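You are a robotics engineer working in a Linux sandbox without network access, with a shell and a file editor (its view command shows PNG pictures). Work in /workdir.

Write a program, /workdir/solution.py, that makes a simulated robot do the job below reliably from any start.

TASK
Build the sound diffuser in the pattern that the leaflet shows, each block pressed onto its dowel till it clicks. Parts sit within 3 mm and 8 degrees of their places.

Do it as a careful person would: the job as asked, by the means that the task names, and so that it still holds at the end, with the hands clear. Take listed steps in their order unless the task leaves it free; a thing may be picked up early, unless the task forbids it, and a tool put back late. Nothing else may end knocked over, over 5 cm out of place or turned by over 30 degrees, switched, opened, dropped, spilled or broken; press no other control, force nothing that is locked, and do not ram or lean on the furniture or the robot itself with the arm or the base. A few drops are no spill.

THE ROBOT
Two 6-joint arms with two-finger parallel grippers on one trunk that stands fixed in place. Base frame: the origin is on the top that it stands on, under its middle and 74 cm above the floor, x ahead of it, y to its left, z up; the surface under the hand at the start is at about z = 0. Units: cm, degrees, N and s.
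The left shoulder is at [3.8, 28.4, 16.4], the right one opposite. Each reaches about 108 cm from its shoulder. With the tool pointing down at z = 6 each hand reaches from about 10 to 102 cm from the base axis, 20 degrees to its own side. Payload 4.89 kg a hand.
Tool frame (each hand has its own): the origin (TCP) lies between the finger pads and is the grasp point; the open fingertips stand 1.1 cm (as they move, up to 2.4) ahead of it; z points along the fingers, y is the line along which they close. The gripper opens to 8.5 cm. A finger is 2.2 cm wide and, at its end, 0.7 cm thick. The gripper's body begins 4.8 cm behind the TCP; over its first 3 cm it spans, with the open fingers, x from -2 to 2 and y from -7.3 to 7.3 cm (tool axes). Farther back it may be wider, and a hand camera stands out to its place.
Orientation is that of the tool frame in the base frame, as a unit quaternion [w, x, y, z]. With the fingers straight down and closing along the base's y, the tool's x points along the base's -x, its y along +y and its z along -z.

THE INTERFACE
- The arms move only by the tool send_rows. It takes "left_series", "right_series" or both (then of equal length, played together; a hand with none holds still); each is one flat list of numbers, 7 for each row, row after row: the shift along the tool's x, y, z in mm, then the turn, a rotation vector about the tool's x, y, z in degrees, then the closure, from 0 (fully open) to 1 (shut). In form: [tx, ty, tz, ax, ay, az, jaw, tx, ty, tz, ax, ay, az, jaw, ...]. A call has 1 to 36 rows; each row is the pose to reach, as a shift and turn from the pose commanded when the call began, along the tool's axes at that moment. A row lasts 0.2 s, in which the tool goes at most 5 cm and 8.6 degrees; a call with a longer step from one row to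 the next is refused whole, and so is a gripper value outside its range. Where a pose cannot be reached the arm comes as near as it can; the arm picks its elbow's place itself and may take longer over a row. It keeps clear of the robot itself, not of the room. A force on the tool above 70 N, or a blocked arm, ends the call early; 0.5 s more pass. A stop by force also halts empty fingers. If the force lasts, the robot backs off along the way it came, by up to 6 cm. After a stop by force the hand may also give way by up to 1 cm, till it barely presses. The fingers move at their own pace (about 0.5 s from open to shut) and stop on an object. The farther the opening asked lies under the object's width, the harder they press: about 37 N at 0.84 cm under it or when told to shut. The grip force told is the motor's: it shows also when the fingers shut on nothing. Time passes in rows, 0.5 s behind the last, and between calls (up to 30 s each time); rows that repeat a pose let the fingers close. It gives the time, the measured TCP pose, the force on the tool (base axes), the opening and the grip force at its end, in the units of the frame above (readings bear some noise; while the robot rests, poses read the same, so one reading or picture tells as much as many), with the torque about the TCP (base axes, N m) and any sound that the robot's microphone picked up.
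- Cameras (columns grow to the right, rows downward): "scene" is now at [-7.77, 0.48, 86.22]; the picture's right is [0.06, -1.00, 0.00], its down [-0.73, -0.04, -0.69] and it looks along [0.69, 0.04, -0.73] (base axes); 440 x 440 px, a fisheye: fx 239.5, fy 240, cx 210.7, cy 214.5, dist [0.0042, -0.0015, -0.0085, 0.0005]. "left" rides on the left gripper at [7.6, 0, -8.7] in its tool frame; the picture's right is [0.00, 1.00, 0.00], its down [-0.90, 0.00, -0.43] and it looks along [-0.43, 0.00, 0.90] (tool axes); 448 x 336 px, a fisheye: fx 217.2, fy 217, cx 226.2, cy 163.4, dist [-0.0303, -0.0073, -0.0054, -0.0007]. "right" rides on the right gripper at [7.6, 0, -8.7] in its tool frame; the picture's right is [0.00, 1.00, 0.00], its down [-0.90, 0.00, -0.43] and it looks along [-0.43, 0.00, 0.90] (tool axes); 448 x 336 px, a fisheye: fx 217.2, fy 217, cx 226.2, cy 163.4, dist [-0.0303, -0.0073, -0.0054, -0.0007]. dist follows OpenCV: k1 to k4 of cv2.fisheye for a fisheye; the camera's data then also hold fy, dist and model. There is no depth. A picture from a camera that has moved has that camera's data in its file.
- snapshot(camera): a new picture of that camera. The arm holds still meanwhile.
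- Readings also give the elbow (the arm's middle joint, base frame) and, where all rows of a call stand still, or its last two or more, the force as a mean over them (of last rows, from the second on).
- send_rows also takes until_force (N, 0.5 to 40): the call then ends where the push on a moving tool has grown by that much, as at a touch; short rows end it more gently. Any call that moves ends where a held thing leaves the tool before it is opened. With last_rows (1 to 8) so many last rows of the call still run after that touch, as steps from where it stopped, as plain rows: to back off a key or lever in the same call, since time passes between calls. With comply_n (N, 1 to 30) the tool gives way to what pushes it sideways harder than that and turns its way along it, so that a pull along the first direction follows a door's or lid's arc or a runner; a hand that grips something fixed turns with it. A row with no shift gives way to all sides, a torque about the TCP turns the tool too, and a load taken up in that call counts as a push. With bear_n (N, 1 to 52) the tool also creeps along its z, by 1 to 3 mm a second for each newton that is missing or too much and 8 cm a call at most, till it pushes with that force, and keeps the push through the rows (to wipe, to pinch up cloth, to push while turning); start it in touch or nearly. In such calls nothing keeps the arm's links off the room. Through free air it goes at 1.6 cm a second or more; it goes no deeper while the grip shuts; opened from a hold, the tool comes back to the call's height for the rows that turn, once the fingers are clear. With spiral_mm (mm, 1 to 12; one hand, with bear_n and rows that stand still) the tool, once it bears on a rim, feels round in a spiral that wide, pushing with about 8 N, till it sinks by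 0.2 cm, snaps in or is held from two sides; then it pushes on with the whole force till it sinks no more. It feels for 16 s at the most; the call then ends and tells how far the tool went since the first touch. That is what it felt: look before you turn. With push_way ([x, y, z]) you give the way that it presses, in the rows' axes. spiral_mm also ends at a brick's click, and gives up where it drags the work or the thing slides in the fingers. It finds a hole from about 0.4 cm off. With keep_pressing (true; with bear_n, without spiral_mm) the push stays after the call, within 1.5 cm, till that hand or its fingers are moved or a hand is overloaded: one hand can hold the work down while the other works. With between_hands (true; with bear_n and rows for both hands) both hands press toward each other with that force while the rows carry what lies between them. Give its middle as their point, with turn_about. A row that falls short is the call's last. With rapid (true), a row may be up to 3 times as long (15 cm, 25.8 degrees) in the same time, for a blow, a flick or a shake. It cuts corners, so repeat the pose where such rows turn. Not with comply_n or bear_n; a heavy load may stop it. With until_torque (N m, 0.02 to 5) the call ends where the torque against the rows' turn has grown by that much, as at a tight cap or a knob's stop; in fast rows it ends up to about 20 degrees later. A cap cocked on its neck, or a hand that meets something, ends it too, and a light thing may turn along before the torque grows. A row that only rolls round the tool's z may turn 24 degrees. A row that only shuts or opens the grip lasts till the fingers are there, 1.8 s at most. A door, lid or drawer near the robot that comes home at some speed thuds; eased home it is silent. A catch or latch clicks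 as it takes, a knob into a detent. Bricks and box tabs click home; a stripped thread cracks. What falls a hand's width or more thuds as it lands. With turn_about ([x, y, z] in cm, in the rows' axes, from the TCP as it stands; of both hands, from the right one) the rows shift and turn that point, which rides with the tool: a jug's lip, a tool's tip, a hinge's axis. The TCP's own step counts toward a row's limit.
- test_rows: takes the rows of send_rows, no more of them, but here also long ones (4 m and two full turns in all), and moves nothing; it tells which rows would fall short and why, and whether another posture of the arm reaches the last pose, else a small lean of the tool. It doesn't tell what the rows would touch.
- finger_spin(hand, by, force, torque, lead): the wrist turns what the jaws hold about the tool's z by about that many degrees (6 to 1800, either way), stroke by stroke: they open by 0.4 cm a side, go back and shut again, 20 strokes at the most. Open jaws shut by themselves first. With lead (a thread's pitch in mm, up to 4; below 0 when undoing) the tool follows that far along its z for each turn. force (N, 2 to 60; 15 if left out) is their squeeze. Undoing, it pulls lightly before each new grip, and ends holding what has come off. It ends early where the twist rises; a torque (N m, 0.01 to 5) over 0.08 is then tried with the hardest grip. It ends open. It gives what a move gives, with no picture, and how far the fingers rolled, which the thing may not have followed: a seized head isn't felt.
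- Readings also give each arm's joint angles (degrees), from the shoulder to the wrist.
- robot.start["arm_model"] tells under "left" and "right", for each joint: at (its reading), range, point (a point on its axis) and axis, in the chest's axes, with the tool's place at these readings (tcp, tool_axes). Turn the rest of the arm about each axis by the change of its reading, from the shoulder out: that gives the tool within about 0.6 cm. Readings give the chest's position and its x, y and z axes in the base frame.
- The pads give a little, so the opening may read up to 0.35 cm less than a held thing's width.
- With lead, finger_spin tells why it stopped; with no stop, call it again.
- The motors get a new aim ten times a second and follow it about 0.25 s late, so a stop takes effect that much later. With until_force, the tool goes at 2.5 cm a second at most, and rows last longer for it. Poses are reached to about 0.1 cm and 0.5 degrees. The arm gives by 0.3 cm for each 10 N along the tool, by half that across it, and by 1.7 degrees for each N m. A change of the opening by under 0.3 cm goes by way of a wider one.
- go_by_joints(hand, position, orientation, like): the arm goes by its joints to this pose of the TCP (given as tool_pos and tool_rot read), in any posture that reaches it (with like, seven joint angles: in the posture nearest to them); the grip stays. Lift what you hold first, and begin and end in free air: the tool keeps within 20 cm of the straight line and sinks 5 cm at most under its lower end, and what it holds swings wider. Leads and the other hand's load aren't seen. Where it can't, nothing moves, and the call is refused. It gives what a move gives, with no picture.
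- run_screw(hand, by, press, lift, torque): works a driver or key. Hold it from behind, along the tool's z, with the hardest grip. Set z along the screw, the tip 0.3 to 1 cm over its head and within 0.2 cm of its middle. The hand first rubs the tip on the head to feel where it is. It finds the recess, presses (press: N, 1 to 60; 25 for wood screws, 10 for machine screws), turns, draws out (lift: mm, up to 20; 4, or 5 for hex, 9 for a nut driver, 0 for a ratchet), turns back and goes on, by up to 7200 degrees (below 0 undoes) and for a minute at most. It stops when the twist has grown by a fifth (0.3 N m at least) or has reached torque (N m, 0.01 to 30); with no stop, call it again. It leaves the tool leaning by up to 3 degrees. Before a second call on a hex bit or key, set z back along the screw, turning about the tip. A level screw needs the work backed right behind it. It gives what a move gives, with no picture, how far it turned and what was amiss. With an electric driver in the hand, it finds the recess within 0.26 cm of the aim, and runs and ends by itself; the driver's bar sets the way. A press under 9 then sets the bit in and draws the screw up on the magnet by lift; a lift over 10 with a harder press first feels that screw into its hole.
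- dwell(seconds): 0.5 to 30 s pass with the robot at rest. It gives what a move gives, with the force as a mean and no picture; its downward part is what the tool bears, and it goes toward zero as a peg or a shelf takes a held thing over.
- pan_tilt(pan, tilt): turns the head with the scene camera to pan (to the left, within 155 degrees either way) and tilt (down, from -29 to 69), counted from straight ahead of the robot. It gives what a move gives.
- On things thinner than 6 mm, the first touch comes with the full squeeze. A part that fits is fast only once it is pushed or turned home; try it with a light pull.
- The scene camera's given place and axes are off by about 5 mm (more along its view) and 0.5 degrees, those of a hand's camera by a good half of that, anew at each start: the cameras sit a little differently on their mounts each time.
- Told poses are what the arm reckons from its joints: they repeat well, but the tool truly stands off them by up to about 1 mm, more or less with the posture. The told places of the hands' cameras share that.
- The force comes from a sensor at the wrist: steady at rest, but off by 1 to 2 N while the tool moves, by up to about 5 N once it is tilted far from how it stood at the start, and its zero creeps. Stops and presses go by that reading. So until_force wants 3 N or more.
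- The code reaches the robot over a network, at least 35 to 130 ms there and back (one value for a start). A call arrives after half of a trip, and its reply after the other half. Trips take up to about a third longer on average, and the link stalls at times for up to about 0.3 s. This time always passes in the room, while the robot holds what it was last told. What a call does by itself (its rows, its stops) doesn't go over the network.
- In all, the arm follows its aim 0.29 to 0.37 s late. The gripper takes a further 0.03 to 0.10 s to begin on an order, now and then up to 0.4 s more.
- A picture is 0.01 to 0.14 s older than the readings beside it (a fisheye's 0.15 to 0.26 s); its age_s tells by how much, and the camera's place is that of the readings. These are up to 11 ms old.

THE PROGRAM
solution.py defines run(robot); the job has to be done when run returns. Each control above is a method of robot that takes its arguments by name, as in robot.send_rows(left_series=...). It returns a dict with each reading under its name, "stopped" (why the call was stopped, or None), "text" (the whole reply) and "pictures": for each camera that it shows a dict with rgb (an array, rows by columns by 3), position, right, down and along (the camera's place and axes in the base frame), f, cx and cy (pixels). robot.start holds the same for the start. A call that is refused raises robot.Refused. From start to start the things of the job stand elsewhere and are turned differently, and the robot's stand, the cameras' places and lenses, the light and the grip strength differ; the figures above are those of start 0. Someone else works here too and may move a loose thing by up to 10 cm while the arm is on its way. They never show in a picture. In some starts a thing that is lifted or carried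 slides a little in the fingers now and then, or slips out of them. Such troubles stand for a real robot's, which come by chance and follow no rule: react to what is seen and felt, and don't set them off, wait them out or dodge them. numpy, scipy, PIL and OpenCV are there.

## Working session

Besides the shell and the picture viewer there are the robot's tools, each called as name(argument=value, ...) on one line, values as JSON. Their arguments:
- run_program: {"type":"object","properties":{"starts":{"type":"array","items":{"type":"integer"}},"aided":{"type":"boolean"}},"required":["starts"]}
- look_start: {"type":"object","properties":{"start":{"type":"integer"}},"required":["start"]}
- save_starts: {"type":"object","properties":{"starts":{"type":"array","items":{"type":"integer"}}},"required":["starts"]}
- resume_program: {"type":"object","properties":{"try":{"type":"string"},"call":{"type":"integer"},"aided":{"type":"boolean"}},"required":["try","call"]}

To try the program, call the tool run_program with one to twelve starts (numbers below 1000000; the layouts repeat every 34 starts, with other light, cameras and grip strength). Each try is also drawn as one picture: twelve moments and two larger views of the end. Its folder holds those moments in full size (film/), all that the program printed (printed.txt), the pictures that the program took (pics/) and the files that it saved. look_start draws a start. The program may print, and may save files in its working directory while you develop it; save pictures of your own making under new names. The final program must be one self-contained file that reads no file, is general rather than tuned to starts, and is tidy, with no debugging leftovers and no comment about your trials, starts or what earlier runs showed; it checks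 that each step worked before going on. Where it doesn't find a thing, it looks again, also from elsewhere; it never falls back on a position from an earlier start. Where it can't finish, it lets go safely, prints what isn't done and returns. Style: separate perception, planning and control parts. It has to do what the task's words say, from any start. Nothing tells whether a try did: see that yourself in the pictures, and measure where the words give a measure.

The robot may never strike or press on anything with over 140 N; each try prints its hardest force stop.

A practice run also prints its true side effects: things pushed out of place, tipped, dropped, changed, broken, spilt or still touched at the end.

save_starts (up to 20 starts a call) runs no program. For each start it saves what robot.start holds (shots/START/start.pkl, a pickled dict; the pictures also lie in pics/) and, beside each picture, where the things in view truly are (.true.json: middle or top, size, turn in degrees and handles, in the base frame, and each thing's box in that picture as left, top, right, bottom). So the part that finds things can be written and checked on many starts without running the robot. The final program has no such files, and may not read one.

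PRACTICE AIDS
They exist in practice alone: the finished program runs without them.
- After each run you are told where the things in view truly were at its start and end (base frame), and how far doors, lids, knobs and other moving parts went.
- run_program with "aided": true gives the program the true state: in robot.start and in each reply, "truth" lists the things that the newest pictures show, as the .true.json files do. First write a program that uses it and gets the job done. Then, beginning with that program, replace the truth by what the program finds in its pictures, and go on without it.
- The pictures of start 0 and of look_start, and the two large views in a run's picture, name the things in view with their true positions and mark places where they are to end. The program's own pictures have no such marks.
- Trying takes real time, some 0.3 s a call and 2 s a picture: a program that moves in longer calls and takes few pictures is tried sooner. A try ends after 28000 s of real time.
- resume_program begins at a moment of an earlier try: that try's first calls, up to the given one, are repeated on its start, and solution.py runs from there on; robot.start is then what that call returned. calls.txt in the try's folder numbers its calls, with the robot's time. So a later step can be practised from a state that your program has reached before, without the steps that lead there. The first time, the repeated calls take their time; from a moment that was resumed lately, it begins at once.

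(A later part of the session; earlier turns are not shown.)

run_program(starts=[635,636,637,638,639,640,641,642,643,644,645,646])

```text
start 635: the program ran to its end; ended at 641 s after 328 calls; force stops 0; side effects: none; picture: runs/047_start635/film.png
truly, at the start (base frame, cm): diffuser frame middle [37.0, -13.0, 1.6], turned -90.0 degrees; diffuser block middle [23.6, 20.5, 2.6], turned -119.0 degrees; diffuser block middle [50.7, -12.9, 1.5], turned -88.0 degrees; diffuser block middle [33.0, 32.4, 2.4], turned 27.0 degrees; diffuser block middle [38.8, -57.9, 3.9], turned -165.0 degrees; diffuser block middle [39.3, 17.3, 5.1], turned -123.0 degrees; diffuser block middle [22.9, -13.8, 4.0], turned 178.0 degrees; diffuser block middle [47.5, 9.4, 5.1], turned -163.0 degrees; diffuser block middle [34.5, -45.6, 3.9], turned -38.0 degrees; diffuser block middle [41.1, 30.9, 3.9], turned 102.0 degrees; diffuser block middle [26.3, -50.2, 6.4], turned 118.0 degrees; diffuser block middle [63.9, 21.7, 2.3], turned -103.0 degrees; diffuser block middle [25.4, -37.5, 6.4], turned 165.0 degrees; block board middle [38.5, 17.5, 0.6], turned -90.0 degrees; diffuser leaflet middle [66.9, -9.1, 13.3], turned -91.0 degrees; block board middle [35.6, -44.7, 0.6], turned -93.0 degrees
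truly, at the end (base frame, cm): diffuser frame middle [36.8, -13.1, 1.6], turned -90.0 degrees; diffuser block middle [35.2, -10.7, 3.5], turned -90.0 degrees; diffuser block middle [39.9, -15.4, 3.5], turned -90.0 degrees; diffuser block middle [30.5, -6.0, 3.5], turned 0.0 degrees; diffuser block middle [35.2, -20.1, 4.8], turned -180.0 degrees; diffuser block middle [30.5, -10.7, 6.0], turned -90.0 degrees; diffuser block middle [35.2, -15.4, 6.0], turned -180.0 degrees; diffuser block middle [39.9, -20.1, 6.0], turned 90.0 degrees; diffuser block middle [30.5, -15.4, 4.8], turned 0.0 degrees; diffuser block middle [39.9, -6.0, 4.8], turned 90.0 degrees; diffuser block middle [39.9, -10.7, 7.3], turned -90.0 degrees; diffuser block middle [35.2, -6.0, 7.3], turned 0.0 degrees; diffuser block middle [30.5, -20.1, 7.3], turned -90.0 degrees
truly, parts that move: film viewer take-up reel turns from 0 (shut) to 360 (open) degrees: 0 at the start, 0 to 0 on the way, 0 at the end
All twelve blocks have clicked home.

start 636: the program ran to its end; ended at 897 s after 454 calls; force stops 0; side effects: none; picture: runs/047_start636/film.png
truly, at the start (base frame, cm): diffuser frame middle [40.5, 3.7, 1.6], turned 103.0 degrees; diffuser block middle [30.8, 52.7, 2.3], turned 29.0 degrees; diffuser block middle [22.8, 6.3, 1.5], turned -180.0 degrees; diffuser block middle [38.7, 24.7, 2.6], turned -168.0 degrees; diffuser block middle [22.8, -18.0, 3.9], turned 96.0 degrees; diffuser block middle [19.0, 42.7, 4.0], turned 7.0 degrees; diffuser block middle [36.3, -14.2, 5.1], turned 18.0 degrees; diffuser block middle [44.0, 57.5, 2.3], turned -107.0 degrees; diffuser block middle [35.8, -25.9, 3.9], turned -118.0 degrees; diffuser block middle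 [51.9, 46.9, 3.9], turned 133.0 degrees; diffuser block middle [21.5, -1.3, 5.3], turned 139.0 degrees; diffuser block middle [28.6, 43.6, 6.4], turned 126.0 degrees; block board middle [38.5, 37.5, 0.6], turned -90.0 degrees; diffuser leaflet middle [66.0, 2.9, 13.3], turned -91.0 degrees; block board middle [34.6, -26.8, 0.6], turned -85.0 degrees
truly, at the end (base frame, cm): diffuser frame middle [40.5, 3.7, 1.6], turned 103.0 degrees; diffuser block middle [36.9, 5.3, 3.5], turned 12.0 degrees; diffuser block middle [48.1, -1.8, 3.5], turned 12.0 degrees; diffuser block middle [42.5, 1.8, 3.5], turned 103.0 degrees; diffuser block middle [39.0, -3.8, 4.8], turned 13.0 degrees; diffuser block middle [41.5, 6.4, 6.0], turned 13.0 degrees; diffuser block middle [47.1, 2.8, 6.0], turned 13.0 degrees; diffuser block middle [35.9, 9.9, 6.0], turned 13.0 degrees; diffuser block middle [40.5, 11.0, 4.8], turned 103.0 degrees; diffuser block middle [46.1, 7.4, 4.8], turned -167.0 degrees; diffuser block middle [43.5, -2.8, 7.3], turned 103.0 degrees; diffuser block middle [45.0, 12.0, 7.3], turned -167.0 degrees; diffuser block middle [37.9, 0.8, 7.3], turned -167.0 degrees
truly, parts that move: film viewer take-up reel turns from 0 (shut) to 360 (open) degrees: 0 at the start, 0 to 0 on the way, 0 at the end
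Trying again: the left hand didn't arrive: stopped in row 7 (left hand): the held thing left the tool; the commanded pose is now the measured one
The cream block has slipped out of the left hand.
Trying again: the left hand didn't arrive: stopped in row 7 (left hand): the held thing left the tool; the commanded pose is now the measured one
The black block has slipped out of the left hand.
All twelve blocks have clicked home.

start 637: the program ran to its end; ended at 788 s after 382 calls; force stops 0; side effects: none; picture: runs/047_start637/film.png
truly, at the start (base frame, cm): diffuser frame middle [34.2, 1.6, 1.6], turned 169.0 degrees; diffuser block middle [55.3, 28.4, 2.2], turned -57.0 degrees; diffuser block middle [19.3, -36.0, 1.5], turned 2.0 degrees; diffuser block middle [26.2, 18.3, 2.6], turned 34.0 degrees; diffuser block middle [57.0, -44.2, 3.3], turned -145.0 degrees; diffuser block middle [41.2, 26.7, 5.1], turned -115.0 degrees; diffuser block middle [50.5, -13.1, 2.3], turned -117.0 degrees; diffuser block middle [56.3, 41.1, 4.5], turned 46.0 degrees; diffuser block middle [43.4, -27.6, 3.9], turned -44.0 degrees; diffuser block middle [19.4, 29.5, 3.3], turned -130.0 degrees; diffuser block middle [20.1, -17.5, 5.3], turned -139.0 degrees; diffuser block middle [46.2, 52.4, 2.3], turned -25.0 degrees; diffuser block middle [14.1, -26.5, 2.3], turned -33.0 degrees; diffuser leaflet middle [66.5, -12.3, 13.3], turned -87.0 degrees; block board middle [38.5, -33.5, 0.6], turned -90.0 degrees; block board middle [37.7, 30.0, 0.6], turned -89.0 degrees
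truly, at the end (base frame, cm): diffuser frame middle [34.1, 1.6, 1.6], turned 169.0 degrees; diffuser block middle [42.2, 6.3, 3.5], turned -101.0 degrees; diffuser block middle [31.1, -1.0, 3.5], turned 168.0 degrees; diffuser block middle [36.7, 2.6, 3.5], turned -11.0 degrees; diffuser block middle [27.5, 4.5, 4.8], turned -101.0 degrees; diffuser block middle [37.6, 7.2, 6.0], turned 168.0 degrees; diffuser block middle [32.1, 3.6, 6.0], turned 168.0 degrees; diffuser block middle [26.5, -0.1, 6.0], turned -102.0 degrees; diffuser block middle [33.0, 8.2, 4.8], turned -11.0 degrees; diffuser block middle [40.4, -2.9, 4.8], turned 79.0 degrees; diffuser block middle [41.3, 1.7, 7.3], turned 78.0 degrees; diffuser block middle [35.7, -2.0, 7.3], turned -101.0 degrees; diffuser block middle [28.4, 9.1, 7.3], turned 169.0 degrees
truly, parts that move: film viewer take-up reel turns from 0 (shut) to 360 (open) degrees: 0 at the start, 0 to 0 on the way, 0 at the end
The block at (2, 0) has popped off its catch.
All twelve blocks have clicked home.

start 638: the program ran to its end; ended at 798 s after 385 calls; force stops 0; side effects: none; picture: runs/047_start638/film.png
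truly, at the start (base frame, cm): diffuser frame middle [34.8, 3.0, 1.6], turned 87.0 degrees; diffuser block middle [25.0, 50.2, 2.6], turned -138.0 degrees; diffuser block middle [26.0, -37.3, 2.6], turned -97.0 degrees; diffuser block middle [49.4, 16.7, 1.5], turned 109.0 degrees; diffuser block middle [37.7, -36.4, 3.9], turned -45.0 degrees; diffuser block middle [37.0, 51.1, 5.1], turned 90.0 degrees; diffuser block middle [35.5, -14.5, 5.1], turned 178.0 degrees; diffuser block middle [41.1, 56.3, 2.3], turned 130.0 degrees; diffuser block middle [17.8, -31.2, 2.3], turned -70.0 degrees; diffuser block middle [19.6, 37.0, 2.8], turned -60.0 degrees; diffuser block middle [19.0, -1.2, 5.3], turned 16.0 degrees; diffuser block middle [27.8, 19.6, 5.3], turned -88.0 degrees; diffuser block middle [37.3, -26.4, 6.4], turned -159.0 degrees; diffuser leaflet middle [66.4, 4.7, 13.3], turned -86.0 degrees; block board middle [38.5, 37.5, 0.6], turned -90.0 degrees; block board middle [38.5, -23.5, 0.6], turned -90.0 degrees
truly, at the end (base frame, cm): diffuser frame middle [34.7, 3.1, 1.6], turned 87.0 degrees; diffuser block middle [36.2, 0.7, 3.5], turned 87.0 degrees; diffuser block middle [40.6, -4.3, 3.5], turned -93.0 degrees; diffuser block middle [31.7, 5.6, 3.5], turned -3.0 degrees; diffuser block middle [31.2, -3.7, 4.8], turned 87.0 degrees; diffuser block middle [32.0, 10.3, 6.0], turned -93.0 degrees; diffuser block middle [40.9, 0.4, 6.0], turned 87.0 degrees; diffuser block middle [36.4, 5.4, 6.0], turned -3.0 degrees; diffuser block middle [41.1, 5.1, 4.8], turned -93.0 degrees; diffuser block middle [36.7, 10.1, 4.8], turned -93.0 degrees; diffuser block middle [31.5, 0.9, 7.3], turned -3.0 degrees; diffuser block middle [41.4, 9.8, 7.3], turned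 -93.0 degrees; diffuser block middle [35.9, -4.0, 7.3], turned 87.0 degrees
truly, parts that move: film viewer take-up reel turns from 0 (shut) to 360 (open) degrees: 0 at the start, 0 to 0 on the way, 0 at the end
Trying again: the cream block wasn't grasped
Trying again: the block didn't click home
All twelve blocks have clicked home.

start 639: the program ran to its end; ended at 824 s after 406 calls; force stops 0; side effects: none; picture: runs/047_start639/film.png
truly, at the start (base frame, cm): diffuser frame middle [28.4, -3.6, 1.6], turned 72.0 degrees; diffuser block middle [28.2, 42.9, 2.2], turned 175.0 degrees; diffuser block middle [45.9, -3.1, 1.5], turned -149.0 degrees; diffuser block middle [30.3, 17.3, 2.6], turned -175.0 degrees; diffuser block middle [55.7, -51.7, 2.3], turned -155.0 degrees; diffuser block middle [40.2, 38.0, 5.1], turned 152.0 degrees; diffuser block middle [34.2, -45.7, 5.1], turned -3.0 degrees; diffuser block middle [48.3, 20.3, 5.1], turned 129.0 degrees; diffuser block middle [50.1, -16.1, 2.8], turned -96.0 degrees; diffuser block middle [52.5, 36.5, 3.9], turned 174.0 degrees; diffuser block middle [43.2, -25.8, 6.4], turned 29.0 degrees; diffuser block middle [13.8, 30.6, 2.3], turned -68.0 degrees; diffuser block middle [23.6, -42.3, 6.4], turned 85.0 degrees; diffuser leaflet middle [66.8, -9.9, 13.3], turned -90.0 degrees; block board middle [38.5, -33.5, 0.6], turned -90.0 degrees; block board middle [38.5, 27.5, 0.6], turned -90.0 degrees
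truly, at the end (base frame, cm): diffuser frame middle [28.4, -3.7, 1.6], turned 73.0 degrees; diffuser block middle [29.2, -6.4, 3.5], turned 73.0 degrees; diffuser block middle [26.1, -0.5, 3.5], turned -107.0 degrees; diffuser block middle [32.3, -12.3, 3.5], turned 73.0 degrees; diffuser block middle [23.3, -9.5, 4.8], turned 163.0 degrees; diffuser block middle [33.7, -7.8, 6.0], turned -17.0 degrees; diffuser block middle [27.5, 4.0, 6.0], turned -107.0 degrees; diffuser block middle [30.6, -1.9, 6.0], turned 162.0 degrees; diffuser block middle [32.0, 2.6, 4.8], turned -17.0 degrees; diffuser block middle [35.1, -3.3, 4.8], turned 162.0 degrees; diffuser block middle [36.5, 1.2, 7.3], turned -17.0 degrees; diffuser block middle [27.8, -10.9, 7.3], turned 73.0 degrees; diffuser block middle [24.7, -5.0, 7.3], turned -107.0 degrees
truly, parts that move: film viewer take-up reel turns from 0 (shut) to 360 (open) degrees: 0 at the start, 0 to 0 on the way, 0 at the end; gear table second top drawer slides from 0 (shut) to 400 (open) mm: 0 at the start, 0 to 0 on the way, 0 at the end
Trying again: the left hand didn't arrive: stopped in row 7 (left hand): the held thing left the tool; the commanded pose is now the measured one
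The cream block has slipped out of the left hand.
The block at (0, 1) has popped off its catch.
All twelve blocks have clicked home.

start 640: the program ran to its end; ended at 758 s after 371 calls; force stops 0; side effects: none; picture: runs/047_start640/film.png
truly, at the start (base frame, cm): diffuser frame middle [17.1, -0.2, 1.6], turned 0.0 degrees; diffuser block middle [43.5, 16.3, 2.1], turned -42.0 degrees; diffuser block middle [48.0, -5.7, 1.5], turned -88.0 degrees; diffuser block middle [39.8, 0.3, 1.5], turned -170.0 degrees; diffuser block middle [38.2, -9.3, 2.8], turned -102.0 degrees; diffuser block middle [59.1, 38.1, 2.3], turned 54.0 degrees; diffuser block middle [53.5, -40.3, 5.1], turned -115.0 degrees; diffuser block middle [19.2, 27.2, 4.4], turned 140.0 degrees; diffuser block middle [40.4, -20.1, 3.9], turned 105.0 degrees; diffuser block middle [25.5, 45.4, 3.9], turned -94.0 degrees; diffuser block middle [22.4, -28.9, 6.4], turned -56.0 degrees; diffuser block middle [46.5, 31.9, 6.4], turned 29.0 degrees; diffuser block middle [38.4, -37.0, 6.4], turned -162.0 degrees; diffuser leaflet middle [66.0, -6.9, 13.3], turned -87.0 degrees; block board middle [37.7, -28.5, 0.6], turned -87.0 degrees; block board middle [38.5, 32.5, 0.6], turned -90.0 degrees
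truly, at the end (base frame, cm): diffuser frame middle [17.2, -0.2, 1.6], turned 0.0 degrees; diffuser block middle [14.8, -1.8, 3.5], turned -90.0 degrees; diffuser block middle [19.5, 2.9, 3.5], turned 0.0 degrees; diffuser block middle [10.1, -6.5, 3.5], turned -90.0 degrees; diffuser block middle [24.2, -1.8, 4.8], turned -90.0 degrees; diffuser block middle [19.5, -1.8, 6.0], turned -1.0 degrees; diffuser block middle [14.8, -6.5, 6.0], turned -1.0 degrees; diffuser block middle [24.2, 2.9, 6.0], turned 180.0 degrees; diffuser block middle [19.5, -6.5, 4.8], turned 90.0 degrees; diffuser block middle [10.1, 2.9, 4.8], turned -91.0 degrees; diffuser block middle [14.8, 2.9, 7.3], turned 180.0 degrees; diffuser block middle [24.2, -6.5, 7.3], turned 0.0 degrees; diffuser block middle [10.1, -1.8, 7.3], turned 0.0 degrees
truly, parts that move: film viewer take-up reel turns from 0 (shut) to 360 (open) degrees: 0 at the start, 0 to 0 on the way, 0 at the end
All twelve blocks have clicked home.

start 641: the program ran to its end; ended at 1582 s after 721 calls; force stops 0; side effects: none; picture: runs/047_start641/film.png
truly, at the start (base frame, cm): diffuser frame middle [27.0, -3.0, 1.6], turned -90.0 degrees; diffuser block middle [16.8, 17.7, 2.6], turned -105.0 degrees; diffuser block middle [9.0, 2.4, 1.5], turned -158.0 degrees; diffuser block middle [26.6, 11.3, 2.1], turned 84.0 degrees; diffuser block middle [8.7, -21.4, 2.8], turned -34.0 degrees; diffuser block middle [18.0, 27.2, 5.1], turned 10.0 degrees; diffuser block middle [18.1, -37.0, 5.1], turned 180.0 degrees; diffuser block middle [33.7, 40.1, 5.1], turned -100.0 degrees; diffuser block middle [29.5, -36.7, 3.9], turned -45.0 degrees; diffuser block middle [21.0, 42.8,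 3.6], turned 131.0 degrees; diffuser block middle [38.9, -13.8, 2.3], turned -18.0 degrees; diffuser block middle [42.0, 21.8, 6.4], turned -91.0 degrees; diffuser block middle [29.8, -45.1, 6.4], turned -132.0 degrees; diffuser leaflet middle [56.7, 8.8, 13.3], turned -89.0 degrees; block board middle [28.5, -33.5, 0.6], turned -90.0 degrees; block board middle [28.5, 27.5, 0.6], turned -90.0 degrees
truly, at the end (base frame, cm): diffuser frame middle [26.9, -2.9, 1.6], turned -90.0 degrees; diffuser block middle [25.4, -0.5, 3.5], turned -90.0 degrees; diffuser block middle [30.1, -5.2, 3.5], turned 0.0 degrees; diffuser block middle [20.7, 4.2, 3.5], turned 90.0 degrees; diffuser block middle [20.7, -5.2, 4.8], turned 180.0 degrees; diffuser block middle [25.4, -5.2, 6.0], turned 0.0 degrees; diffuser block middle [30.1, -9.9, 6.0], turned -90.0 degrees; diffuser block middle [20.7, -0.5, 6.0], turned -180.0 degrees; diffuser block middle [25.4, -9.9, 4.8], turned -90.0 degrees; diffuser block middle [30.1, 4.2, 4.8], turned 180.0 degrees; diffuser block middle [20.7, -9.9, 7.3], turned 179.0 degrees; diffuser block middle [30.1, -0.5, 7.3], turned -90.0 degrees; diffuser block middle [25.4, 4.2, 7.3], turned -90.0 degrees
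truly, parts that move: film viewer take-up reel turns from 0 (shut) to 360 (open) degrees: 0 at the start, 0 to 0 on the way, 0 at the end; gear table second top drawer slides from 0 (shut) to 400 (open) mm: 0 at the start, 0 to 0 on the way, 0 at the end
Trying again: the frame wasn't where it had been
Trying again: the blue block isn't where it was
Trying again: the blue block isn't where it was
Trying again: the left hand didn't arrive: stopped in row 18 (left hand): the held thing left the tool; the commanded pose is now the measured one
The orange block has slipped out of the left hand.
Trying again: the left hand didn't arrive: stopped in row 7 (left hand): the held thing left the tool; the commanded pose is now the measured one
The orange block has slipped out of the left hand.
Trying again: the left hand didn't arrive: stopped in row 13 (left hand): the held thing left the tool; the commanded pose is now the measured one
The orange block has slipped out of the left hand.
Trying again: the right hand didn't arrive: stopped in row 7 (right hand): the held thing left the tool; the commanded pose is now the measured one
The black block has slipped out of the right hand.
All twelve blocks have clicked home.

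start 642: the program ran to its end; ended at 1107 s after 569 calls; force stops 0; side effects: none; picture: runs/047_start642/film.png
truly, at the start (base frame, cm): diffuser frame middle [29.5, 5.8, 1.6], turned 89.0 degrees; diffuser block middle [19.7, 25.2, 1.5], turned -164.0 degrees; diffuser block middle [29.0, -26.9, 2.6], turned 164.0 degrees; diffuser block middle [39.2, 24.0, 2.6], turned 120.0 degrees; diffuser block middle [50.9, -7.7, 3.5], turned -38.0 degrees; diffuser block middle [46.0, 15.5, 4.0], turned -22.0 degrees; diffuser block middle [39.9, -27.6, 5.1], turned 43.0 degrees; diffuser block middle [36.3, 33.9, 5.1], turned -69.0 degrees; diffuser block middle [30.4, -39.9, 3.3], turned 103.0 degrees; diffuser block middle [26.7, 37.2, 3.9], turned -177.0 degrees; diffuser block middle [15.2, -16.5, 2.3], turned 97.0 degrees; diffuser block middle [46.0, 60.0, 2.3], turned 152.0 degrees; diffuser block middle [62.8, -22.4, 2.3], turned 26.0 degrees; diffuser leaflet middle [67.4, 15.2, 13.3], turned -92.0 degrees; block board middle [38.5, -23.5, 0.6], turned -90.0 degrees; block board middle [38.5, 37.5, 0.6], turned -90.0 degrees
truly, at the end (base frame, cm): diffuser frame middle [29.3, 6.0, 1.6], turned 89.0 degrees; diffuser block middle [35.5, -1.2, 3.5], turned 179.0 degrees; diffuser block middle [26.2, 8.4, 3.5], turned 179.0 degrees; diffuser block middle [30.8, 3.6, 3.5], turned 88.0 degrees; diffuser block middle [26.1, -1.0, 4.8], turned -1.0 degrees; diffuser block middle [30.9, 8.3, 6.0], turned 89.0 degrees; diffuser block middle [26.3, 13.1, 6.0], turned 179.0 degrees; diffuser block middle [35.5, 3.5, 6.0], turned 178.0 degrees; diffuser block middle [31.0, 13.0, 4.8], turned 89.0 degrees; diffuser block middle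 [35.6, 8.2, 4.8], turned 179.0 degrees; diffuser block middle [26.1, 3.7, 7.3], turned 179.0 degrees; diffuser block middle [35.7, 12.9, 7.3], turned 179.0 degrees; diffuser block middle [30.8, -1.1, 7.3], turned 89.0 degrees
truly, parts that move: film viewer take-up reel turns from 0 (shut) to 360 (open) degrees: 0 at the start, 0 to 0 on the way, 0 at the end
Trying again: the left hand didn't arrive: stopped in row 3 (left hand): the held thing left the tool; the commanded pose is now the measured one
The orange block has slipped out of the left hand.
Trying again: the left hand didn't arrive: stopped in row 7 (left hand): the held thing left the tool; the commanded pose is now the measured one
The blue block has slipped out of the left hand.
Trying again: the right hand didn't arrive: stopped in row 8 (right hand): the held thing left the tool; the commanded pose is now the measured one
The blue block has slipped out of the right hand.
Trying again: the right hand didn't arrive: stopped in row 20 (right hand): the held thing left the tool; the commanded pose is now the measured one
The blue block has slipped out of the right hand.
Trying again: the right hand didn't arrive: stopped in row 7 (right hand): the held thing left the tool; the commanded pose is now the measured one
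The blue block has slipped out of the right hand.
Trying again: the right hand didn't arrive: stopped in row 7 (right hand): the held thing left the tool; the commanded pose is now the measured one
The black block has slipped out of the right hand.
Trying again: the right hand didn't arrive: stopped in row 7 (right hand): the held thing left the tool; the commanded pose is now the measured one
The black block has slipped out of the right hand.
All twelve blocks have clicked home.

start 643: the program ran to its end; ended at 596 s after 310 calls; force stops 0; side effects: none; picture: runs/047_start643/film.png
truly, at the start (base frame, cm): diffuser frame middle [39.3, 6.1, 1.6], turned 1.0 degrees; diffuser block middle [21.0, 14.4, 1.5], turned -68.0 degrees; diffuser block middle [32.5, -21.9, 2.6], turned -124.0 degrees; diffuser block middle [55.1, 39.4, 2.3], turned -91.0 degrees; diffuser block middle [36.5, -12.8, 3.9], turned 80.0 degrees; diffuser block middle [50.9, 20.4, 4.0], turned 99.0 degrees; diffuser block middle [20.0, 4.4, 4.0], turned -159.0 degrees; diffuser block middle [41.9, 29.1, 5.1], turned 91.0 degrees; diffuser block middle [57.0, -20.2, 3.2], turned 80.0 degrees; diffuser block middle [35.9, 21.3, 3.4], turned -125.0 degrees; diffuser block middle [37.7, -31.8, 6.4], turned -30.0 degrees; diffuser block middle [34.1, 41.6, 6.4], turned 170.0 degrees; diffuser block middle [27.1, -34.6, 6.4], turned 55.0 degrees; diffuser leaflet middle [66.8, 9.3, 13.3], turned -93.0 degrees; block board middle [38.5, 37.5, 0.6], turned -90.0 degrees; block board middle [38.5, -23.5, 0.6], turned -90.0 degrees
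truly, at the end (base frame, cm): diffuser frame middle [39.2, 6.1, 1.6], turned 1.0 degrees; diffuser block middle [36.9, 4.5, 3.5], turned -88.0 degrees; diffuser block middle [32.3, -0.3, 3.5], turned 1.0 degrees; diffuser block middle [41.4, 9.3, 3.5], turned -178.0 degrees; diffuser block middle [46.3, 4.7, 4.8], turned 92.0 degrees; diffuser block middle [41.6, 4.6, 6.0], turned 92.0 degrees; diffuser block middle [46.1, 9.4, 6.0], turned -88.0 degrees; diffuser block middle [37.0, -0.2, 6.0], turned 91.0 degrees; diffuser block middle [32.1, 9.1, 4.8], turned -179.0 degrees; diffuser block middle [41.7, -0.1, 4.8], turned -89.0 degrees; diffuser block middle [32.2, 4.4, 7.3], turned 91.0 degrees; diffuser block middle [36.7, 9.2, 7.3], turned -178.0 degrees; diffuser block middle [46.4, 0.0, 7.3], turned 2.0 degrees
truly, parts that move: film viewer take-up reel turns from 0 (shut) to 360 (open) degrees: 0 at the start, 0 to 0 on the way, 0 at the end
Trying again: the cream block wasn't grasped
All twelve blocks have clicked home.

start 644: the program ran to its end; ended at 624 s after 295 calls; force stops 0; side effects: none; picture: runs/047_start644/film.png
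truly, at the start (base frame, cm): diffuser frame middle [22.7, -9.1, 1.6], turned 6.0 degrees; diffuser block middle [56.1, 25.1, 2.1], turned -55.0 degrees; diffuser block middle [33.4, -52.0, 2.6], turned -103.0 degrees; diffuser block middle [33.6, 13.5, 2.6], turned 77.0 degrees; diffuser block middle [39.0, -18.7, 2.8], turned 57.0 degrees; diffuser block middle [41.8, 16.4, 5.1], turned -45.0 degrees; diffuser block middle [45.6, -50.6, 5.1], turned -16.0 degrees; diffuser block middle [47.6, 25.5, 5.1], turned -159.0 degrees; diffuser block middle [52.9, -46.7, 3.9], turned -112.0 degrees; diffuser block middle [21.0, 10.2, 3.4], turned -127.0 degrees; diffuser block middle [40.7, -33.6, 6.4], turned 104.0 degrees; diffuser block middle [41.2, -6.7, 5.3], turned -128.0 degrees; diffuser block middle [26.0, -40.8, 6.4], turned -135.0 degrees; diffuser leaflet middle [67.5, -11.4, 13.3], turned -92.0 degrees; block board middle [38.5, -38.5, 0.6], turned -90.0 degrees; block board middle [38.5, 22.5, 0.6], turned -90.0 degrees
truly, at the end (base frame, cm): diffuser frame middle [22.5, -9.5, 1.6], turned 6.0 degrees; diffuser block middle [24.6, -6.1, 3.5], turned -84.0 degrees; diffuser block middle [20.4, -11.3, 3.5], turned -84.0 degrees; diffuser block middle [16.2, -16.4, 3.5], turned 6.0 degrees; diffuser block middle [29.7, -10.3, 4.8], turned 6.0 degrees; diffuser block middle [20.8, -15.9, 6.0], turned -174.0 degrees; diffuser block middle [25.0, -10.8, 6.0], turned 96.0 degrees; diffuser block middle [29.2, -5.6, 6.0], turned -84.0 degrees; diffuser block middle [15.2, -7.1, 4.8], turned 96.0 degrees; diffuser block middle [25.5, -15.5, 4.8], turned -174.0 degrees; diffuser block middle [30.2, -15.0, 7.3], turned -175.0 degrees; diffuser block middle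 [15.7, -11.7, 7.3], turned 6.0 degrees; diffuser block middle [19.9, -6.6, 7.3], turned -84.0 degrees
truly, parts that move: film viewer take-up reel turns from 0 (shut) to 360 (open) degrees: 0 at the start, 0 to 0 on the way, 0 at the end
All twelve blocks have clicked home.

start 645: the program ran to its end; ended at 831 s after 419 calls; force stops 0; side effects: none; picture: runs/047_start645/film.png
truly, at the start (base frame, cm): diffuser frame middle [22.1, -4.5, 1.6], turned -105.0 degrees; diffuser block middle [21.7, 30.7, 2.6], turned 30.0 degrees; diffuser block middle [50.4, -35.0, 1.5], turned 86.0 degrees; diffuser block middle [24.1, 42.5, 2.4], turned -43.0 degrees; diffuser block middle [22.5, -34.6, 3.9], turned 1.0 degrees; diffuser block middle [42.2, 6.9, 4.0], turned -65.0 degrees; diffuser block middle [30.4, -53.4, 2.3], turned -29.0 degrees; diffuser block middle [54.5, 26.2, 2.3], turned -36.0 degrees; diffuser block middle [13.3, -28.0, 2.8], turned 128.0 degrees; diffuser block middle [47.8, 37.7, 3.9], turned -138.0 degrees; diffuser block middle [44.6, -14.0, 5.3], turned 6.0 degrees; diffuser block middle [35.9, 19.6, 6.4], turned 113.0 degrees; diffuser block middle [50.8, -43.4, 5.3], turned 105.0 degrees; diffuser leaflet middle [62.8, -8.6, 13.3], turned -92.0 degrees; block board middle [32.3, -33.4, 0.6], turned -89.0 degrees; block board middle [33.5, 27.5, 0.6], turned -90.0 degrees
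truly, at the end (base frame, cm): diffuser frame middle [21.9, -4.7, 1.6], turned -105.0 degrees; diffuser block middle [24.3, -7.7, 3.5], turned -15.0 degrees; diffuser block middle [21.0, -2.0, 3.5], turned 165.0 degrees; diffuser block middle [17.7, 3.8, 3.5], turned 165.0 degrees; diffuser block middle [18.6, -11.0, 4.8], turned 75.0 degrees; diffuser block middle [16.5, -0.7, 6.0], turned -105.0 degrees; diffuser block middle [19.8, -6.5, 6.0], turned -15.0 degrees; diffuser block middle [23.1, -12.3, 6.0], turned 165.0 degrees; diffuser block middle [26.8, 1.3, 4.8], turned 165.0 degrees; diffuser block middle [15.3, -5.3, 4.8], turned 75.0 degrees; diffuser block middle [14.0, -9.8, 7.3], turned -15.0 degrees; diffuser block middle [22.3, 2.6, 7.3], turned 165.0 degrees; diffuser block middle [25.6, -3.2, 7.3], turned 75.0 degrees
truly, parts that move: film viewer take-up reel turns from 0 (shut) to 360 (open) degrees: 0 at the start, 0 to 0 on the way, 0 at the end
The block at (1, 3) has popped off its catch.
Trying again: the orange block wasn't grasped
Trying again: the left hand didn't arrive: stopped in row 7 (left hand): the held thing left the tool; the commanded pose is now the measured one
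The blue block has slipped out of the left hand.
All twelve blocks have clicked home.

start 646: the program ran to its end; ended at 763 s after 368 calls; force stops 0; side effects: none; picture: runs/047_start646/film.png
truly, at the start (base frame, cm): diffuser frame middle [22.1, 1.7, 1.6], turned 27.0 degrees; diffuser block middle [37.5, 46.4, 2.6], turned -179.0 degrees; diffuser block middle [15.8, -17.1, 2.0], turned -178.0 degrees; diffuser block middle [23.8, 31.3, 2.6], turned -21.0 degrees; diffuser block middle [52.0, -34.0, 3.3], turned -149.0 degrees; diffuser block middle [27.6, 42.1, 5.1], turned 37.0 degrees; diffuser block middle [27.8, -34.9, 5.1], turned -77.0 degrees; diffuser block middle [54.6, 33.0, 2.3], turned -35.0 degrees; diffuser block middle [40.5, -42.1, 3.9], turned 12.0 degrees; diffuser block middle [44.9, 13.0, 2.8], turned -154.0 degrees; diffuser block middle [22.5, -16.2, 6.4], turned 105.0 degrees; diffuser block middle [36.3, 29.9, 6.4], turned -14.0 degrees; diffuser block middle [57.0, -25.4, 2.3], turned -85.0 degrees; diffuser leaflet middle [62.4, 4.4, 13.3], turned -87.0 degrees; block board middle [33.5, 32.5, 0.6], turned -90.0 degrees
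truly, at the end (base frame, cm): diffuser frame middle [22.1, 1.7, 1.6], turned 27.0 degrees; diffuser block middle [18.6, -7.1, 3.5], turned 26.0 degrees; diffuser block middle [20.7, -0.8, 3.5], turned -153.0 degrees; diffuser block middle [22.8, 5.6, 3.5], turned 26.0 degrees; diffuser block middle [29.1, 3.4, 4.8], turned -153.0 degrees; diffuser block middle [22.8, -5.0, 6.0], turned -154.0 degrees; diffuser block middle [27.0, 7.7, 6.0], turned 117.0 degrees; diffuser block middle [24.9, 1.3, 6.0], turned 117.0 degrees; diffuser block middle [14.4, 1.4, 4.8], turned -154.0 degrees; diffuser block middle [27.0, -2.9, 4.8], turned -154.0 degrees; diffuser block middle [31.2, -0.8, 7.3], turned 117.0 degrees; diffuser block middle [16.5, -2.8, 7.3], turned -154.0 degrees; diffuser block middle [18.6, 3.5, 7.3], turned 26.0 degrees
truly, parts that move: film viewer take-up reel turns from 0 (shut) to 360 (open) degrees: 0 at the start, 0 to 0 on the way, 0 at the end
All twelve blocks have clicked home.
```

```bash
cd /workdir; sed -n 430,860p solution.py
```

```text
        return [block for block in self.loose if block is not but] + self.placed_boxes() + self.leaflet_boxes()[:1] + [BRACKET]
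# ======================================================================================
# Perception: pictures, colours and edges
# ======================================================================================
def soft(x, width):
    """A soft test for x > 0."""
    return 0.5 + 0.5 * np.tanh(x / (2 * width))


def tones(rgb):
    """Log ratios green / red and blue / green, and log brightness; shade changes only the last."""
    log = np.log(rgb + 4)
    return log[..., 1] - log[..., 0], log[..., 2] - log[..., 1], np.log(rgb.mean(-1) + 4)


LOOKS = {  # how much a pixel looks like each material, from its tones relative to those of the desk
    "cream": lambda u, v, l: soft(u - 0.36 * v - 0.012 * l - 0.013, 0.008) * soft(0.19 - np.abs(v + 0.04), 0.025) * soft(l + 0.9, 0.1),
    "orange": lambda u, v, l: soft(-u - 0.35 * v - 0.36, 0.04) * soft(-v - 0.05, 0.04) * soft(-u - 0.17, 0.03),
    "blue": lambda u, v, l: soft(u - 0.23, 0.04) * soft(v - 0.33, 0.05) * soft(0.3 - l, 0.1),
    "black": lambda u, v, l: soft(v + 0.5 * u - 0.25 * l - 0.33, 0.035) * soft(0.62 - u - v, 0.05) * soft(-0.25 - l, 0.1),
    "desk": lambda u, v, l: soft(0.05 - np.abs(u - 0.3 * v), 0.01) * soft(0.14 - np.abs(v), 0.03) * soft(l + 1, 0.1),
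    "board": lambda u, v, l: soft(0.3 * v - u - 0.045, 0.012) * soft(u + 0.2, 0.02) * soft(0.14 - np.abs(v), 0.03),
    "ink": lambda u, v, l: np.clip(0.1 - l / 2.5, 0, 1),
    "brass": lambda u, v, l: soft(u - v - 0.25, 0.05) * soft(u + 0.22, 0.04),
}
UNLIKE_ROBOT = ("cream", "orange")


class Lens:
    """What is learnt about one camera: how it sits on its mount, and the desk's hue in its pictures."""

    def __init__(self):
        self.error = np.zeros(6)  # shift (cm) and turn (radians), in the camera's axes
        self.hue = (-0.19, -0.34)

    def learn_hue(self, views):
        if not views:
            return
        spots = grid(np.arange(8, 70, 1.5), np.arange(-50, 50, 1.5), [0])
        u, v, _ = tones(np.concatenate([view.sample(view.smooth, spots)[view.sees(spots)] for view in views]))
        wood = (np.abs(u - np.median(u)) < 0.2) & (np.abs(v - np.median(v)) < 0.2)
        desk = wood & (np.abs(u - np.percentile(u[wood], 68)) < 0.03)
        self.hue = (float(np.median(u[desk])), float(np.median(v[desk])))


FAR = 255


class View:
    """One fisheye picture, with the places where the robot itself is in the way."""

    def __init__(self, picture, lens, robot_spheres):
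        self.lens = lens
        self.rgb = np.asarray(picture["rgb"], np.float32)
        self.smooth = cv2.GaussianBlur(self.rgb, (0, 0), 0.8)
        self._position = np.array(picture["position"], float)
        self._axes = np.array([picture["right"], picture["down"], picture["along"]], float)
        self._focal = np.array([picture["f"], picture.get("fy", picture["f"])])
        self._middle = np.array([picture["cx"], picture["cy"]])
        self._dist = np.array(picture["dist"], float)
        self._mounted, self._looks = (None,), {}
        self._reach = self._clear_reach(robot_spheres)

    def _mount(self):
        error = self.lens.error
        if self._mounted[0] is not error:
            axes = Rotation.from_rotvec(error[3:]).as_matrix().T @ self._axes
            self._mounted = error, self._position + error[:3] @ self._axes, axes
        return self._mounted

    @property
    def eye(self):
        return self._mount()[1]

    @property
    def axes(self):
        return self._mount()[2]

    def project(self, points):
        q = (points - self.eye) @ self.axes.T
        radius = np.hypot(q[..., 0], q[..., 1]) + 1e-9
        angle = np.arctan2(radius, q[..., 2])
        a, k = np.minimum(angle, 1.4) ** 2, self._dist
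        bent = angle * (1 + a * (k[0] + a * (k[1] + a * (k[2] + a * k[3]))))
        return q[..., :2] * (bent / radius)[..., None] * self._focal + self._middle

    def _clear_reach(self, spheres):
        """For each pixel, how far it sees before the robot is in the way: FAR if it isn't, 0 outside the lens circle."""
        reach, lens = np.full(self.rgb.shape[:2], FAR, np.uint8), np.zeros(self.rgb.shape[:2], np.uint8)
        cv2.circle(lens, tuple(int(c) for c in self._middle), int(0.96 * self._focal[0]), 1, -1)
        lens[[0, 1, -2, -1]], lens[:, [0, 1, -2, -1]] = 0, 0
        offsets = spheres[:, :3] - self.eye
        distance = np.linalg.norm(offsets, axis=1)
        ahead = (distance > 1.3 * spheres[:, 3]) & (offsets @ self.axes[2] > 0.1 * distance)
        sizes = 1.1 * self._focal[0] * np.arcsin(spheres[ahead, 3] / distance[ahead]) + 2
        discs = np.column_stack([(distance - spheres[:, 3])[ahead], self.project(spheres[ahead, :3]), sizes]).astype(int)
        for near, column, row, size in sorted(discs.tolist(), reverse=True):
            cv2.circle(reach, (column, row), size, near, -1)
        return reach * lens

    @staticmethod
    def lookup(image, pixels, how=cv2.INTER_LINEAR):
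        flat = pixels.reshape(-1, 2).astype(np.float32)
        padded = np.concatenate([flat, np.zeros((1024 - len(flat) % 1024, 2), np.float32)]).reshape(-1, 1024, 2)
        values = cv2.remap(image, padded, None, how).reshape((-1,) + image.shape[2:])
        return values[:len(flat)].reshape(pixels.shape[:-1] + image.shape[2:])

    def sample(self, image, points):
        return self.lookup(image, self.project(points))

    def sees(self, points, screens=(), pixels=None, before_robot=False):
        """Whether each point is in sight; one with the robot behind it counts only if that is asked for."""
        reach = self.lookup(self._reach, self.project(points) if pixels is None else pixels, cv2.INTER_NEAREST)
        seen = reach > np.linalg.norm(points - self.eye, axis=-1) if before_robot else reach == FAR
        for box in screens:
            seen &= ~box.hides(self.eye, points, 0.15)
        return seen

    def relative_tones(self):
        u, v, l = tones(self.smooth)
        u, v = u - self.lens.hue[0], v - self.lens.hue[1]
        wood = (self._reach == FAR) & (u > -0.2) & (u < 0.05) & (np.abs(v) < 0.12)
        level = np.percentile((l - 3 * np.minimum(u, 0))[wood], 55) if wood.sum() > 2000 else 4.9
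        return u, v, l - np.float32(level)

    def _brighter_than_around(self, blur, window):
        green = self.rgb[..., 1]
        around = cv2.medianBlur(green.astype(np.uint8), int(window) | 1)
        return np.log(cv2.GaussianBlur(green, (0, 0), blur) + 10) - np.log(around + np.float32(10))

    def looks(self, material):
        """Picture of how much each pixel looks like a material, from 0 to 1."""
        key = material, self.lens.hue
        if key not in self._looks:
            if material == "dowel":
                likeness = np.clip(self._brighter_than_around(1.2, 15) / 0.35, 0, 1)
            else:
                likeness = LOOKS[material](*self.relative_tones())
            if material == "cream":
                glare = soft(self.smooth[..., 0] - 248, 2) * soft(self.smooth[..., 1] - 228, 4)
                window = np.clip(2.8 * WIDTH * self._focal[0] / max(self.eye[2] - 3, 1), 21, 201)
                likeness = np.maximum(likeness, glare) * (0.25 + 0.75 * soft(self._brighter_than_around(1.2, window) - 0.14, 0.03))
            self._looks[key] = likeness.astype(np.float32)
        return self._looks[key]


def agreement(views, material, points, screens=(), doubt=0.5):
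    """How much points look like a material, as a mean over the views that see them; and in how many views."""
    total, count = np.zeros(points.shape[:-1]), np.zeros(points.shape[:-1])
    for view in views:
        pixels = view.project(points)
        rays = unit(points - view.eye)
        weight = view.sees(points, screens, pixels) * np.clip(-2.5 * rays[..., 2] - 0.9, 0.05, 1)
        total += weight * view.lookup(view.looks(material), pixels)
        count += weight
    return total / (count + doubt), count


def best_views(views, point, screens, most):
    """The nearest views that show a point."""
    around = point + 1.5 * CORNERS
    seeing = [view for view in views if view.sees(around, screens).mean() > 0.4]
    return sorted(seeing, key=lambda view: np.linalg.norm(view.eye - point))[:most]


def screens_between(screens, eye, centre, radius):
    """Those of the screens that stand near the line of sight."""
    line = eye + np.linspace(0, 1, 24)[:, None] * (centre - eye)
    return [box for box in screens if box.distance(line).min() < radius]


@dataclass
class Outline:
    """Points on the edges of a rigid thing, each with the normals of the two faces that meet there."""
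    points: np.ndarray
    first: np.ndarray
    second: np.ndarray

    @staticmethod
    def of_box(box, spacing, top_only=False):
        rows = []
        for along in range(2 if top_only else 3):
            a, b = (1 - along, 2) if along < 2 else (0, 1)
            n = max(2, int(round(2 * box.half[along] / spacing)))
            for s, t, share in grid([-1, 1], [1] if top_only else [-1, 1], (np.arange(n) + 0.5) / n):
                first, second = s * np.eye(3)[a], t * np.eye(3)[b]
                rows.append(((first + second + 0.9 * (2 * share - 1) * np.eye(3)[along]) * box.half, first, second))
        points, first, second = (np.array(column) for column in zip(*rows))
        return Outline(apply(box.T, points), first @ box.T[:3, :3].T, second @ box.T[:3, :3].T)

    @staticmethod
    def of_dowel(cell):
        out = compass(12)
        return Outline((*PITCH * cell_offset(cell), DOWEL_EDGE) + DOWEL_RADIUS * out, out, np.tile(Z, (len(out), 1)))

    def sight(self, T, eye):
        """Points, lines of sight, the way across each edge, and the two face normals, for one pose or many."""
        back = np.swapaxes(T[..., :3, :3], -1, -2)
        points, first, second = self.points @ back + T[..., None, :3, 3], self.first @ back, self.second @ back
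        rays = unit(points - eye)
        facing = -(rays * first).sum(-1), -(rays * second).sum(-1)
        across = unit(facing[0][..., None] * second - facing[1][..., None] * first)
        return points, across, (first, second), facing


@functools.lru_cache(maxsize=None)
def block_outline(colour, spacing):
    return Outline.of_box(Box(np.eye(4), np.subtract(block_size(colour), 2 * EDGE_INSET)), spacing)


def counted_faces(colour, normals, facing):
    """Faces that show their colour: the pale blocks differ from the desk only where lit from above."""
    return [(f > 0) & ((n[..., 2] > 0.7) | (colour != "cream")) for n, f in zip(normals, facing)]


def silhouette_score(views, colour, poses, screens):
    """For each pose, by how much more the inside of a block's outline has its colour than the outside."""
    outline = block_outline(colour, 2.3)
    total, count = np.zeros(len(poses)), np.zeros(len(poses))
    for view in views:
        points, across, normals, facing = outline.sight(poses, view.eye)
        first, second = counted_faces(colour, normals, facing)
        which, edge = np.nonzero(first ^ second)
        points, outward = points[which, edge], across[which, edge] * np.where(first[which, edge], 0.55, -0.55)[:, None]
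        near = screens_between(screens, view.eye, poses[0, :3, 3], 7)
        seen = view.sees(points, near, before_robot=colour in UNLIKE_ROBOT)
        looks = view.looks(colour)
        step = view.sample(looks, points - outward) - 0.8 * view.sample(looks, points + outward)
        total += np.bincount(which, seen * step, len(poses))
        count += np.bincount(which, seen, len(poses))
    return total / (count + 3)


def match_edges(view, outline, T, reach, screens, colour):
    """Looks across each visible edge for the step in the picture; gives points, ways across, offsets and trust."""
    points, across, normals, facing = outline.sight(T, view.eye)
    most, least = np.maximum(*facing), np.minimum(*facing)
    rim = least < 0
    usable = (most > 0.12) & (rim | (least > 0.2))
    if colour == "dowel":
        usable &= facing[0] < 0.15
    usable[usable] = view.sees(points[usable], screens, before_robot=colour != "black")
    points, rim = points[usable], rim[usable]
    across = across[usable] * np.where(facing[0] > facing[1], 1, -1)[usable, None]
    pixel = np.linalg.norm(points - view.eye, axis=1) / 217
    if not len(points):
        return points, across, pixel, pixel, pixel
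    n = int(np.ceil(2 * max(reach / pixel.mean(), 1.5))) + 4
    steps = np.arange(-n, n + 1) / 2
    pixels = view.project(points[:, None] + (steps * pixel[:, None])[..., None] * across[:, None])
    rgb = view.lookup(view.smooth, pixels)
    mean = ndimage.uniform_filter1d(rgb, 9, axis=1) + 12
    change = (rgb[:, 3:] - rgb[:, :-3]) / (mean[:, 3:] + mean[:, :-3]) * 2
    light = change.mean(-1)
    plain = np.linalg.norm(rgb[:, 3:] - rgb[:, :-3], axis=-1)
    strength = np.sqrt(light ** 2 + 3 * ((change - light[..., None]) ** 2).sum(-1))
    middles = (steps[3:] + steps[:-3]) / 2
    merit = strength / (strength + 0.12) * np.exp(-0.5 * (middles / (0.4 * n)) ** 2)
    if colour == "dowel":
        merit *= light < 0
    elif colour in ("orange", "blue", "black"):
        looks = view.lookup(view.looks(colour), pixels)
        inner = ndimage.shift(looks, (0, 3), order=0, mode="nearest")[:, :-3]
        outer = ndimage.shift(looks, (0, -3), order=0, mode="nearest")[:, 3:]
        merit *= 0.25 + inner * np.where(rim[:, None], 1 - 0.7 * outer, outer)
    peak = np.zeros_like(plain, bool)
    peak[:, 1:-1] = (plain[:, 1:-1] >= plain[:, :-2]) & (plain[:, 1:-1] > plain[:, 2:])
    best = np.clip((merit * peak).argmax(1), 1, len(middles) - 2)
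    rows = np.arange(len(points))
    before, at, after = (plain[rows, best + k] for k in (-1, 0, 1))
    fine = np.clip(0.5 * (after - before) / np.maximum(2 * at - before - after, 1e-6), -1, 1)
    offset = (middles[best] + fine / 2) * pixel
    found = (merit * peak)[rows, best] > 0
    return points, across, offset, found * soft(strength[rows, best] - 0.045, 0.012) * soft(at - 4, 1), pixel


@dataclass
class Fit:
    T: np.ndarray
    support: float  # share of the visible edge points that lie on an edge in the pictures
    count: int


def fit_pose(views, parts, T, freedom, reaches, screens=()):
    """Moves a model till its edges lie on those in the pictures.

    parts lists (outline, colour); freedom says how far the pose may stray along (cm) and about (degrees) its own
    axes; screens is a list of boxes or gives one for a pose.
    """
    spread = np.concatenate([freedom[:3], np.radians(freedom[3:])])
    start, support, count = T, 0.0, 0
    radius = max(np.linalg.norm(outline.points, axis=1).max() for outline, _ in parts) + 1
    for reach in reaches:
        boxes = screens(T) if callable(screens) else screens
        rows = []
        for view in views:
            near = screens_between(boxes, view.eye, T[:3, 3], radius)
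            for outline, colour in parts:
                points, across, offset, trust, pixel = match_edges(view, outline, T, reach, near, colour)
                levers = np.cross(points - T[:3, 3], across)
                rows.append(np.column_stack([across @ T[:3, :3], levers @ T[:3, :3], offset, trust, pixel]))
        rows = np.concatenate(rows) if rows else np.zeros((0, 1))
        if len(rows) < 6:
            return Fit(T, 0.0, len(rows))
        J, (offset, trust, pixel) = rows[:, :-3], rows[:, -3:].T
        D = inverse(start) @ T
        strayed = np.concatenate([D[:3, 3], np.radians(rotvec(D[:3, :3]))])
        step = np.zeros(6)
        for scale in (0.6, 0.35, 0.2, 0.2):
            misfit = (offset - J @ step) / np.maximum(scale * reach, 0.6 * pixel)
            weight = trust / (1 + misfit ** 2) / (0.04 + 0.8 * pixel) ** 2
            step = np.linalg.solve(J.T @ (weight[:, None] * J) + np.diag(spread ** -2.0),
                                   J.T @ (weight * offset) - strayed / spread ** 2)
        T = T @ pose(Rotation.from_rotvec(step[3:]).as_matrix(), step[:3])
        support, count = float(np.mean(trust * (np.abs(offset - J @ step) < 0.05 + 0.7 * pixel))), len(rows)
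    return Fit(T, support, count)


# ======================================================================================
# Perception: finding the things
# ======================================================================================
FLAT = (30, 30, 1e-3, 1e-3, 1e-3, 30)  # freedom of a thing that stands flat on the desk
LOOSE = (3, 3, 2, 25, 25, 25)
MOUNT_SPREAD = np.array([0.3, 0.3, 0.5, 0.005, 0.005, 0.005])  # how far a hand camera may sit off its told place


def plane(xs, ys, z):
    return grid(xs, ys, [z]).reshape(len(xs), len(ys), 3)


def frame_parts(world):
    parts = [(Outline.of_box(Box(pose(p=(0, 0, RIM_TOP / 2)), FRAME_SIZE), 1.2, top_only=True), None)]
    for colour in COLOURS:
        boxes = [Box(seat(cell, c), block_size(c)) for cell, c in world.placed.items() if c == colour]
        if boxes:
            parts.append((join([Outline.of_box(box, 0.7, top_only=True) for box in boxes]), colour))
    free = [Outline.of_dowel(cell) for cell in CELLS if cell not in world.placed]
    return parts + ([(join(free), "dowel")] if free else [])


def join(outlines):
    return Outline(*(np.concatenate([getattr(o, name) for o in outlines]) for name in ("points", "first", "second")))


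class Shrunk(Box):
    """A box that doesn't hide its own edges."""

    def hides(self, eye, points, grow=0.0):
        return super().hides(eye, points + 0.35 * unit(eye - points), -0.03)


def fit_frame(views, world, T, reaches, others=()):
    def screens(frame):
        return [Shrunk(box.T, 2 * box.half) for box in world.placed_boxes(frame)] + world.loose + list(others)

    return fit_pose(views, frame_parts(world), T, FLAT, reaches, screens)


def calibrate_lenses(views, world):
    """Finds how the cameras sit from pictures of the bare frame; gives the frame's pose, or None if they disagree."""
    marks = np.concatenate([[(*PITCH * cell_offset(cell), DOWEL_EDGE) for cell in CELLS],
                            CORNERS[1::2] * FRAME_SIZE * (0.5, 0.5, 1)])
    sightings = []
    for view in views:
        if view.sees(apply(world.frame, marks)).mean() > 0.7:
            fit = max((fit_pose([view], frame_parts(world), world.frame @ pose(p=start), (3, 3, 1.5, 1.5, 1.5, 10),
                                (0.6, 0.45, 0.3, 0.2, 0.15)) for start in (0 * X, *0.6 * compass(6))), key=lambda fit: fit.support)
            seen = marks[view.sees(apply(fit.T, marks))]
            if fit.support > 0.6:
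                sightings.append((view, seen, view.project(apply(fit.T, seen))))
    lenses = list(dict.fromkeys(view.lens for view in views))
    if any(sum(view.lens is lens for view, _, _ in sightings) < 2 for lens in lenses):
        return None

    def misfits(unknowns):
        for lens, error in zip(lenses, unknowns[3:].reshape(-1, 6)):
            lens.error = error * MOUNT_SPREAD
        frame = world.frame @ flat_pose(*unknowns[:3])
        pixels = [(view.project(apply(frame, seen)) - found).ravel() for view, seen, found in sightings]
        return np.concatenate([np.concatenate(pixels) / 0.7, unknowns[3:]])

    best = least_squares(misfits, np.zeros(3 + 6 * len(lenses)), loss="soft_l1").x
    if np.sqrt(np.mean(misfits(best) ** 2)) < 1.5:
        return world.frame @ flat_pose(*best[:3])
    misfits(0 * best)
    return None


def track_frame(view, world, others=()):
    """The frame's pose from one picture, or None where it isn't about where it was."""
    fit = fit_frame([view], world, world.frame, (0.6, 0.45, 0.3, 0.2, 0.15), others)
    rivals = [fit_frame([view], world, fit.T @ pose(p=PITCH * way), (0.15,), others).support for way in compass(4)]
    return fit.T if fit.count > 40 and fit.support > max(0.5, *rivals) and gap(fit.T, world.frame)[0] < 1.5 else None


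def search_frame(views, world, xs=(5, 62), ys=(-42, 42)):
    """Finds the frame by its dowels and the blocks that already sit on it."""
    step = 0.3
    xs, ys = np.arange(xs[0] - 10, xs[1] + 10, step), np.arange(ys[0] - 10, ys[1] + 10, step)
    maps = {None: ndimage.gaussian_filter(ndimage.maximum_filter(
        agreement(views, "dowel", plane(xs, ys, DOWEL_EDGE))[0], 2), 0.7)}
    maps[None] -= ndimage.uniform_filter(maps[None], 9)
    for colour in set(world.placed.values()):
        top = agreement(views, colour, plane(xs, ys, PLATE_TOP + HEIGHTS[colour]))[0]
        maps[colour] = ndimage.uniform_filter(top, 15) - 0.5 * ndimage.uniform_filter(top, 25)
    border, found = int(10 / step), []
    for yaw in np.arange(0, 360 if world.placed else 180, 2.0):
        score = 0
        for cell in CELLS:
            i, j = border + np.round(turn(Z, yaw)[:2, :2] @ cell_offset(cell) * PITCH / step).astype(int)
            score = score + maps[world.placed.get(cell)][i:i + len(xs) - 2 * border, j:j + len(ys) - 2 * border]
        i, j = np.unravel_index(score.argmax(), score.shape)
        found.append((score[i, j], xs[border + i], ys[border + j], yaw))
    best = max(found)
    reverse = [max(trial for trial in found if 90 < abs(trial[3] - best[3]) < 270)] if world.placed else []
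    poses = [flat_pose(*trial[1:]) for trial in (best, *reverse)]
    fit = max((fit_frame(best_views(views, T[:3, 3] + 3 * Z, [], 8), world, T, (0.6, 0.5, 0.4, 0.3)) for T in poses),
              key=lambda fit: fit.support)
    if not world.placed and hanger_lead(views, fit.T, world.loose) < 0:
        fit.T = fit.T @ flat_pose(0, 0, 180)
    return fit


def hanger_lead(views, frame, screens):
    """By how much more the frame's +y side shows the brass hanger than its other side."""
    spots = apply(HANGER.T, grid([-1.7, -1, 1, 1.7], [-0.7, 0, 0.7], [0.5]))
    sides = [agreement(views, "brass", apply(frame @ flat_pose(0, 0, yaw), spots), screens)[0].mean() for yaw in (0, 180)]
    return sides[0] - sides[1]


def sheet_pose(x, y, yaw):
```

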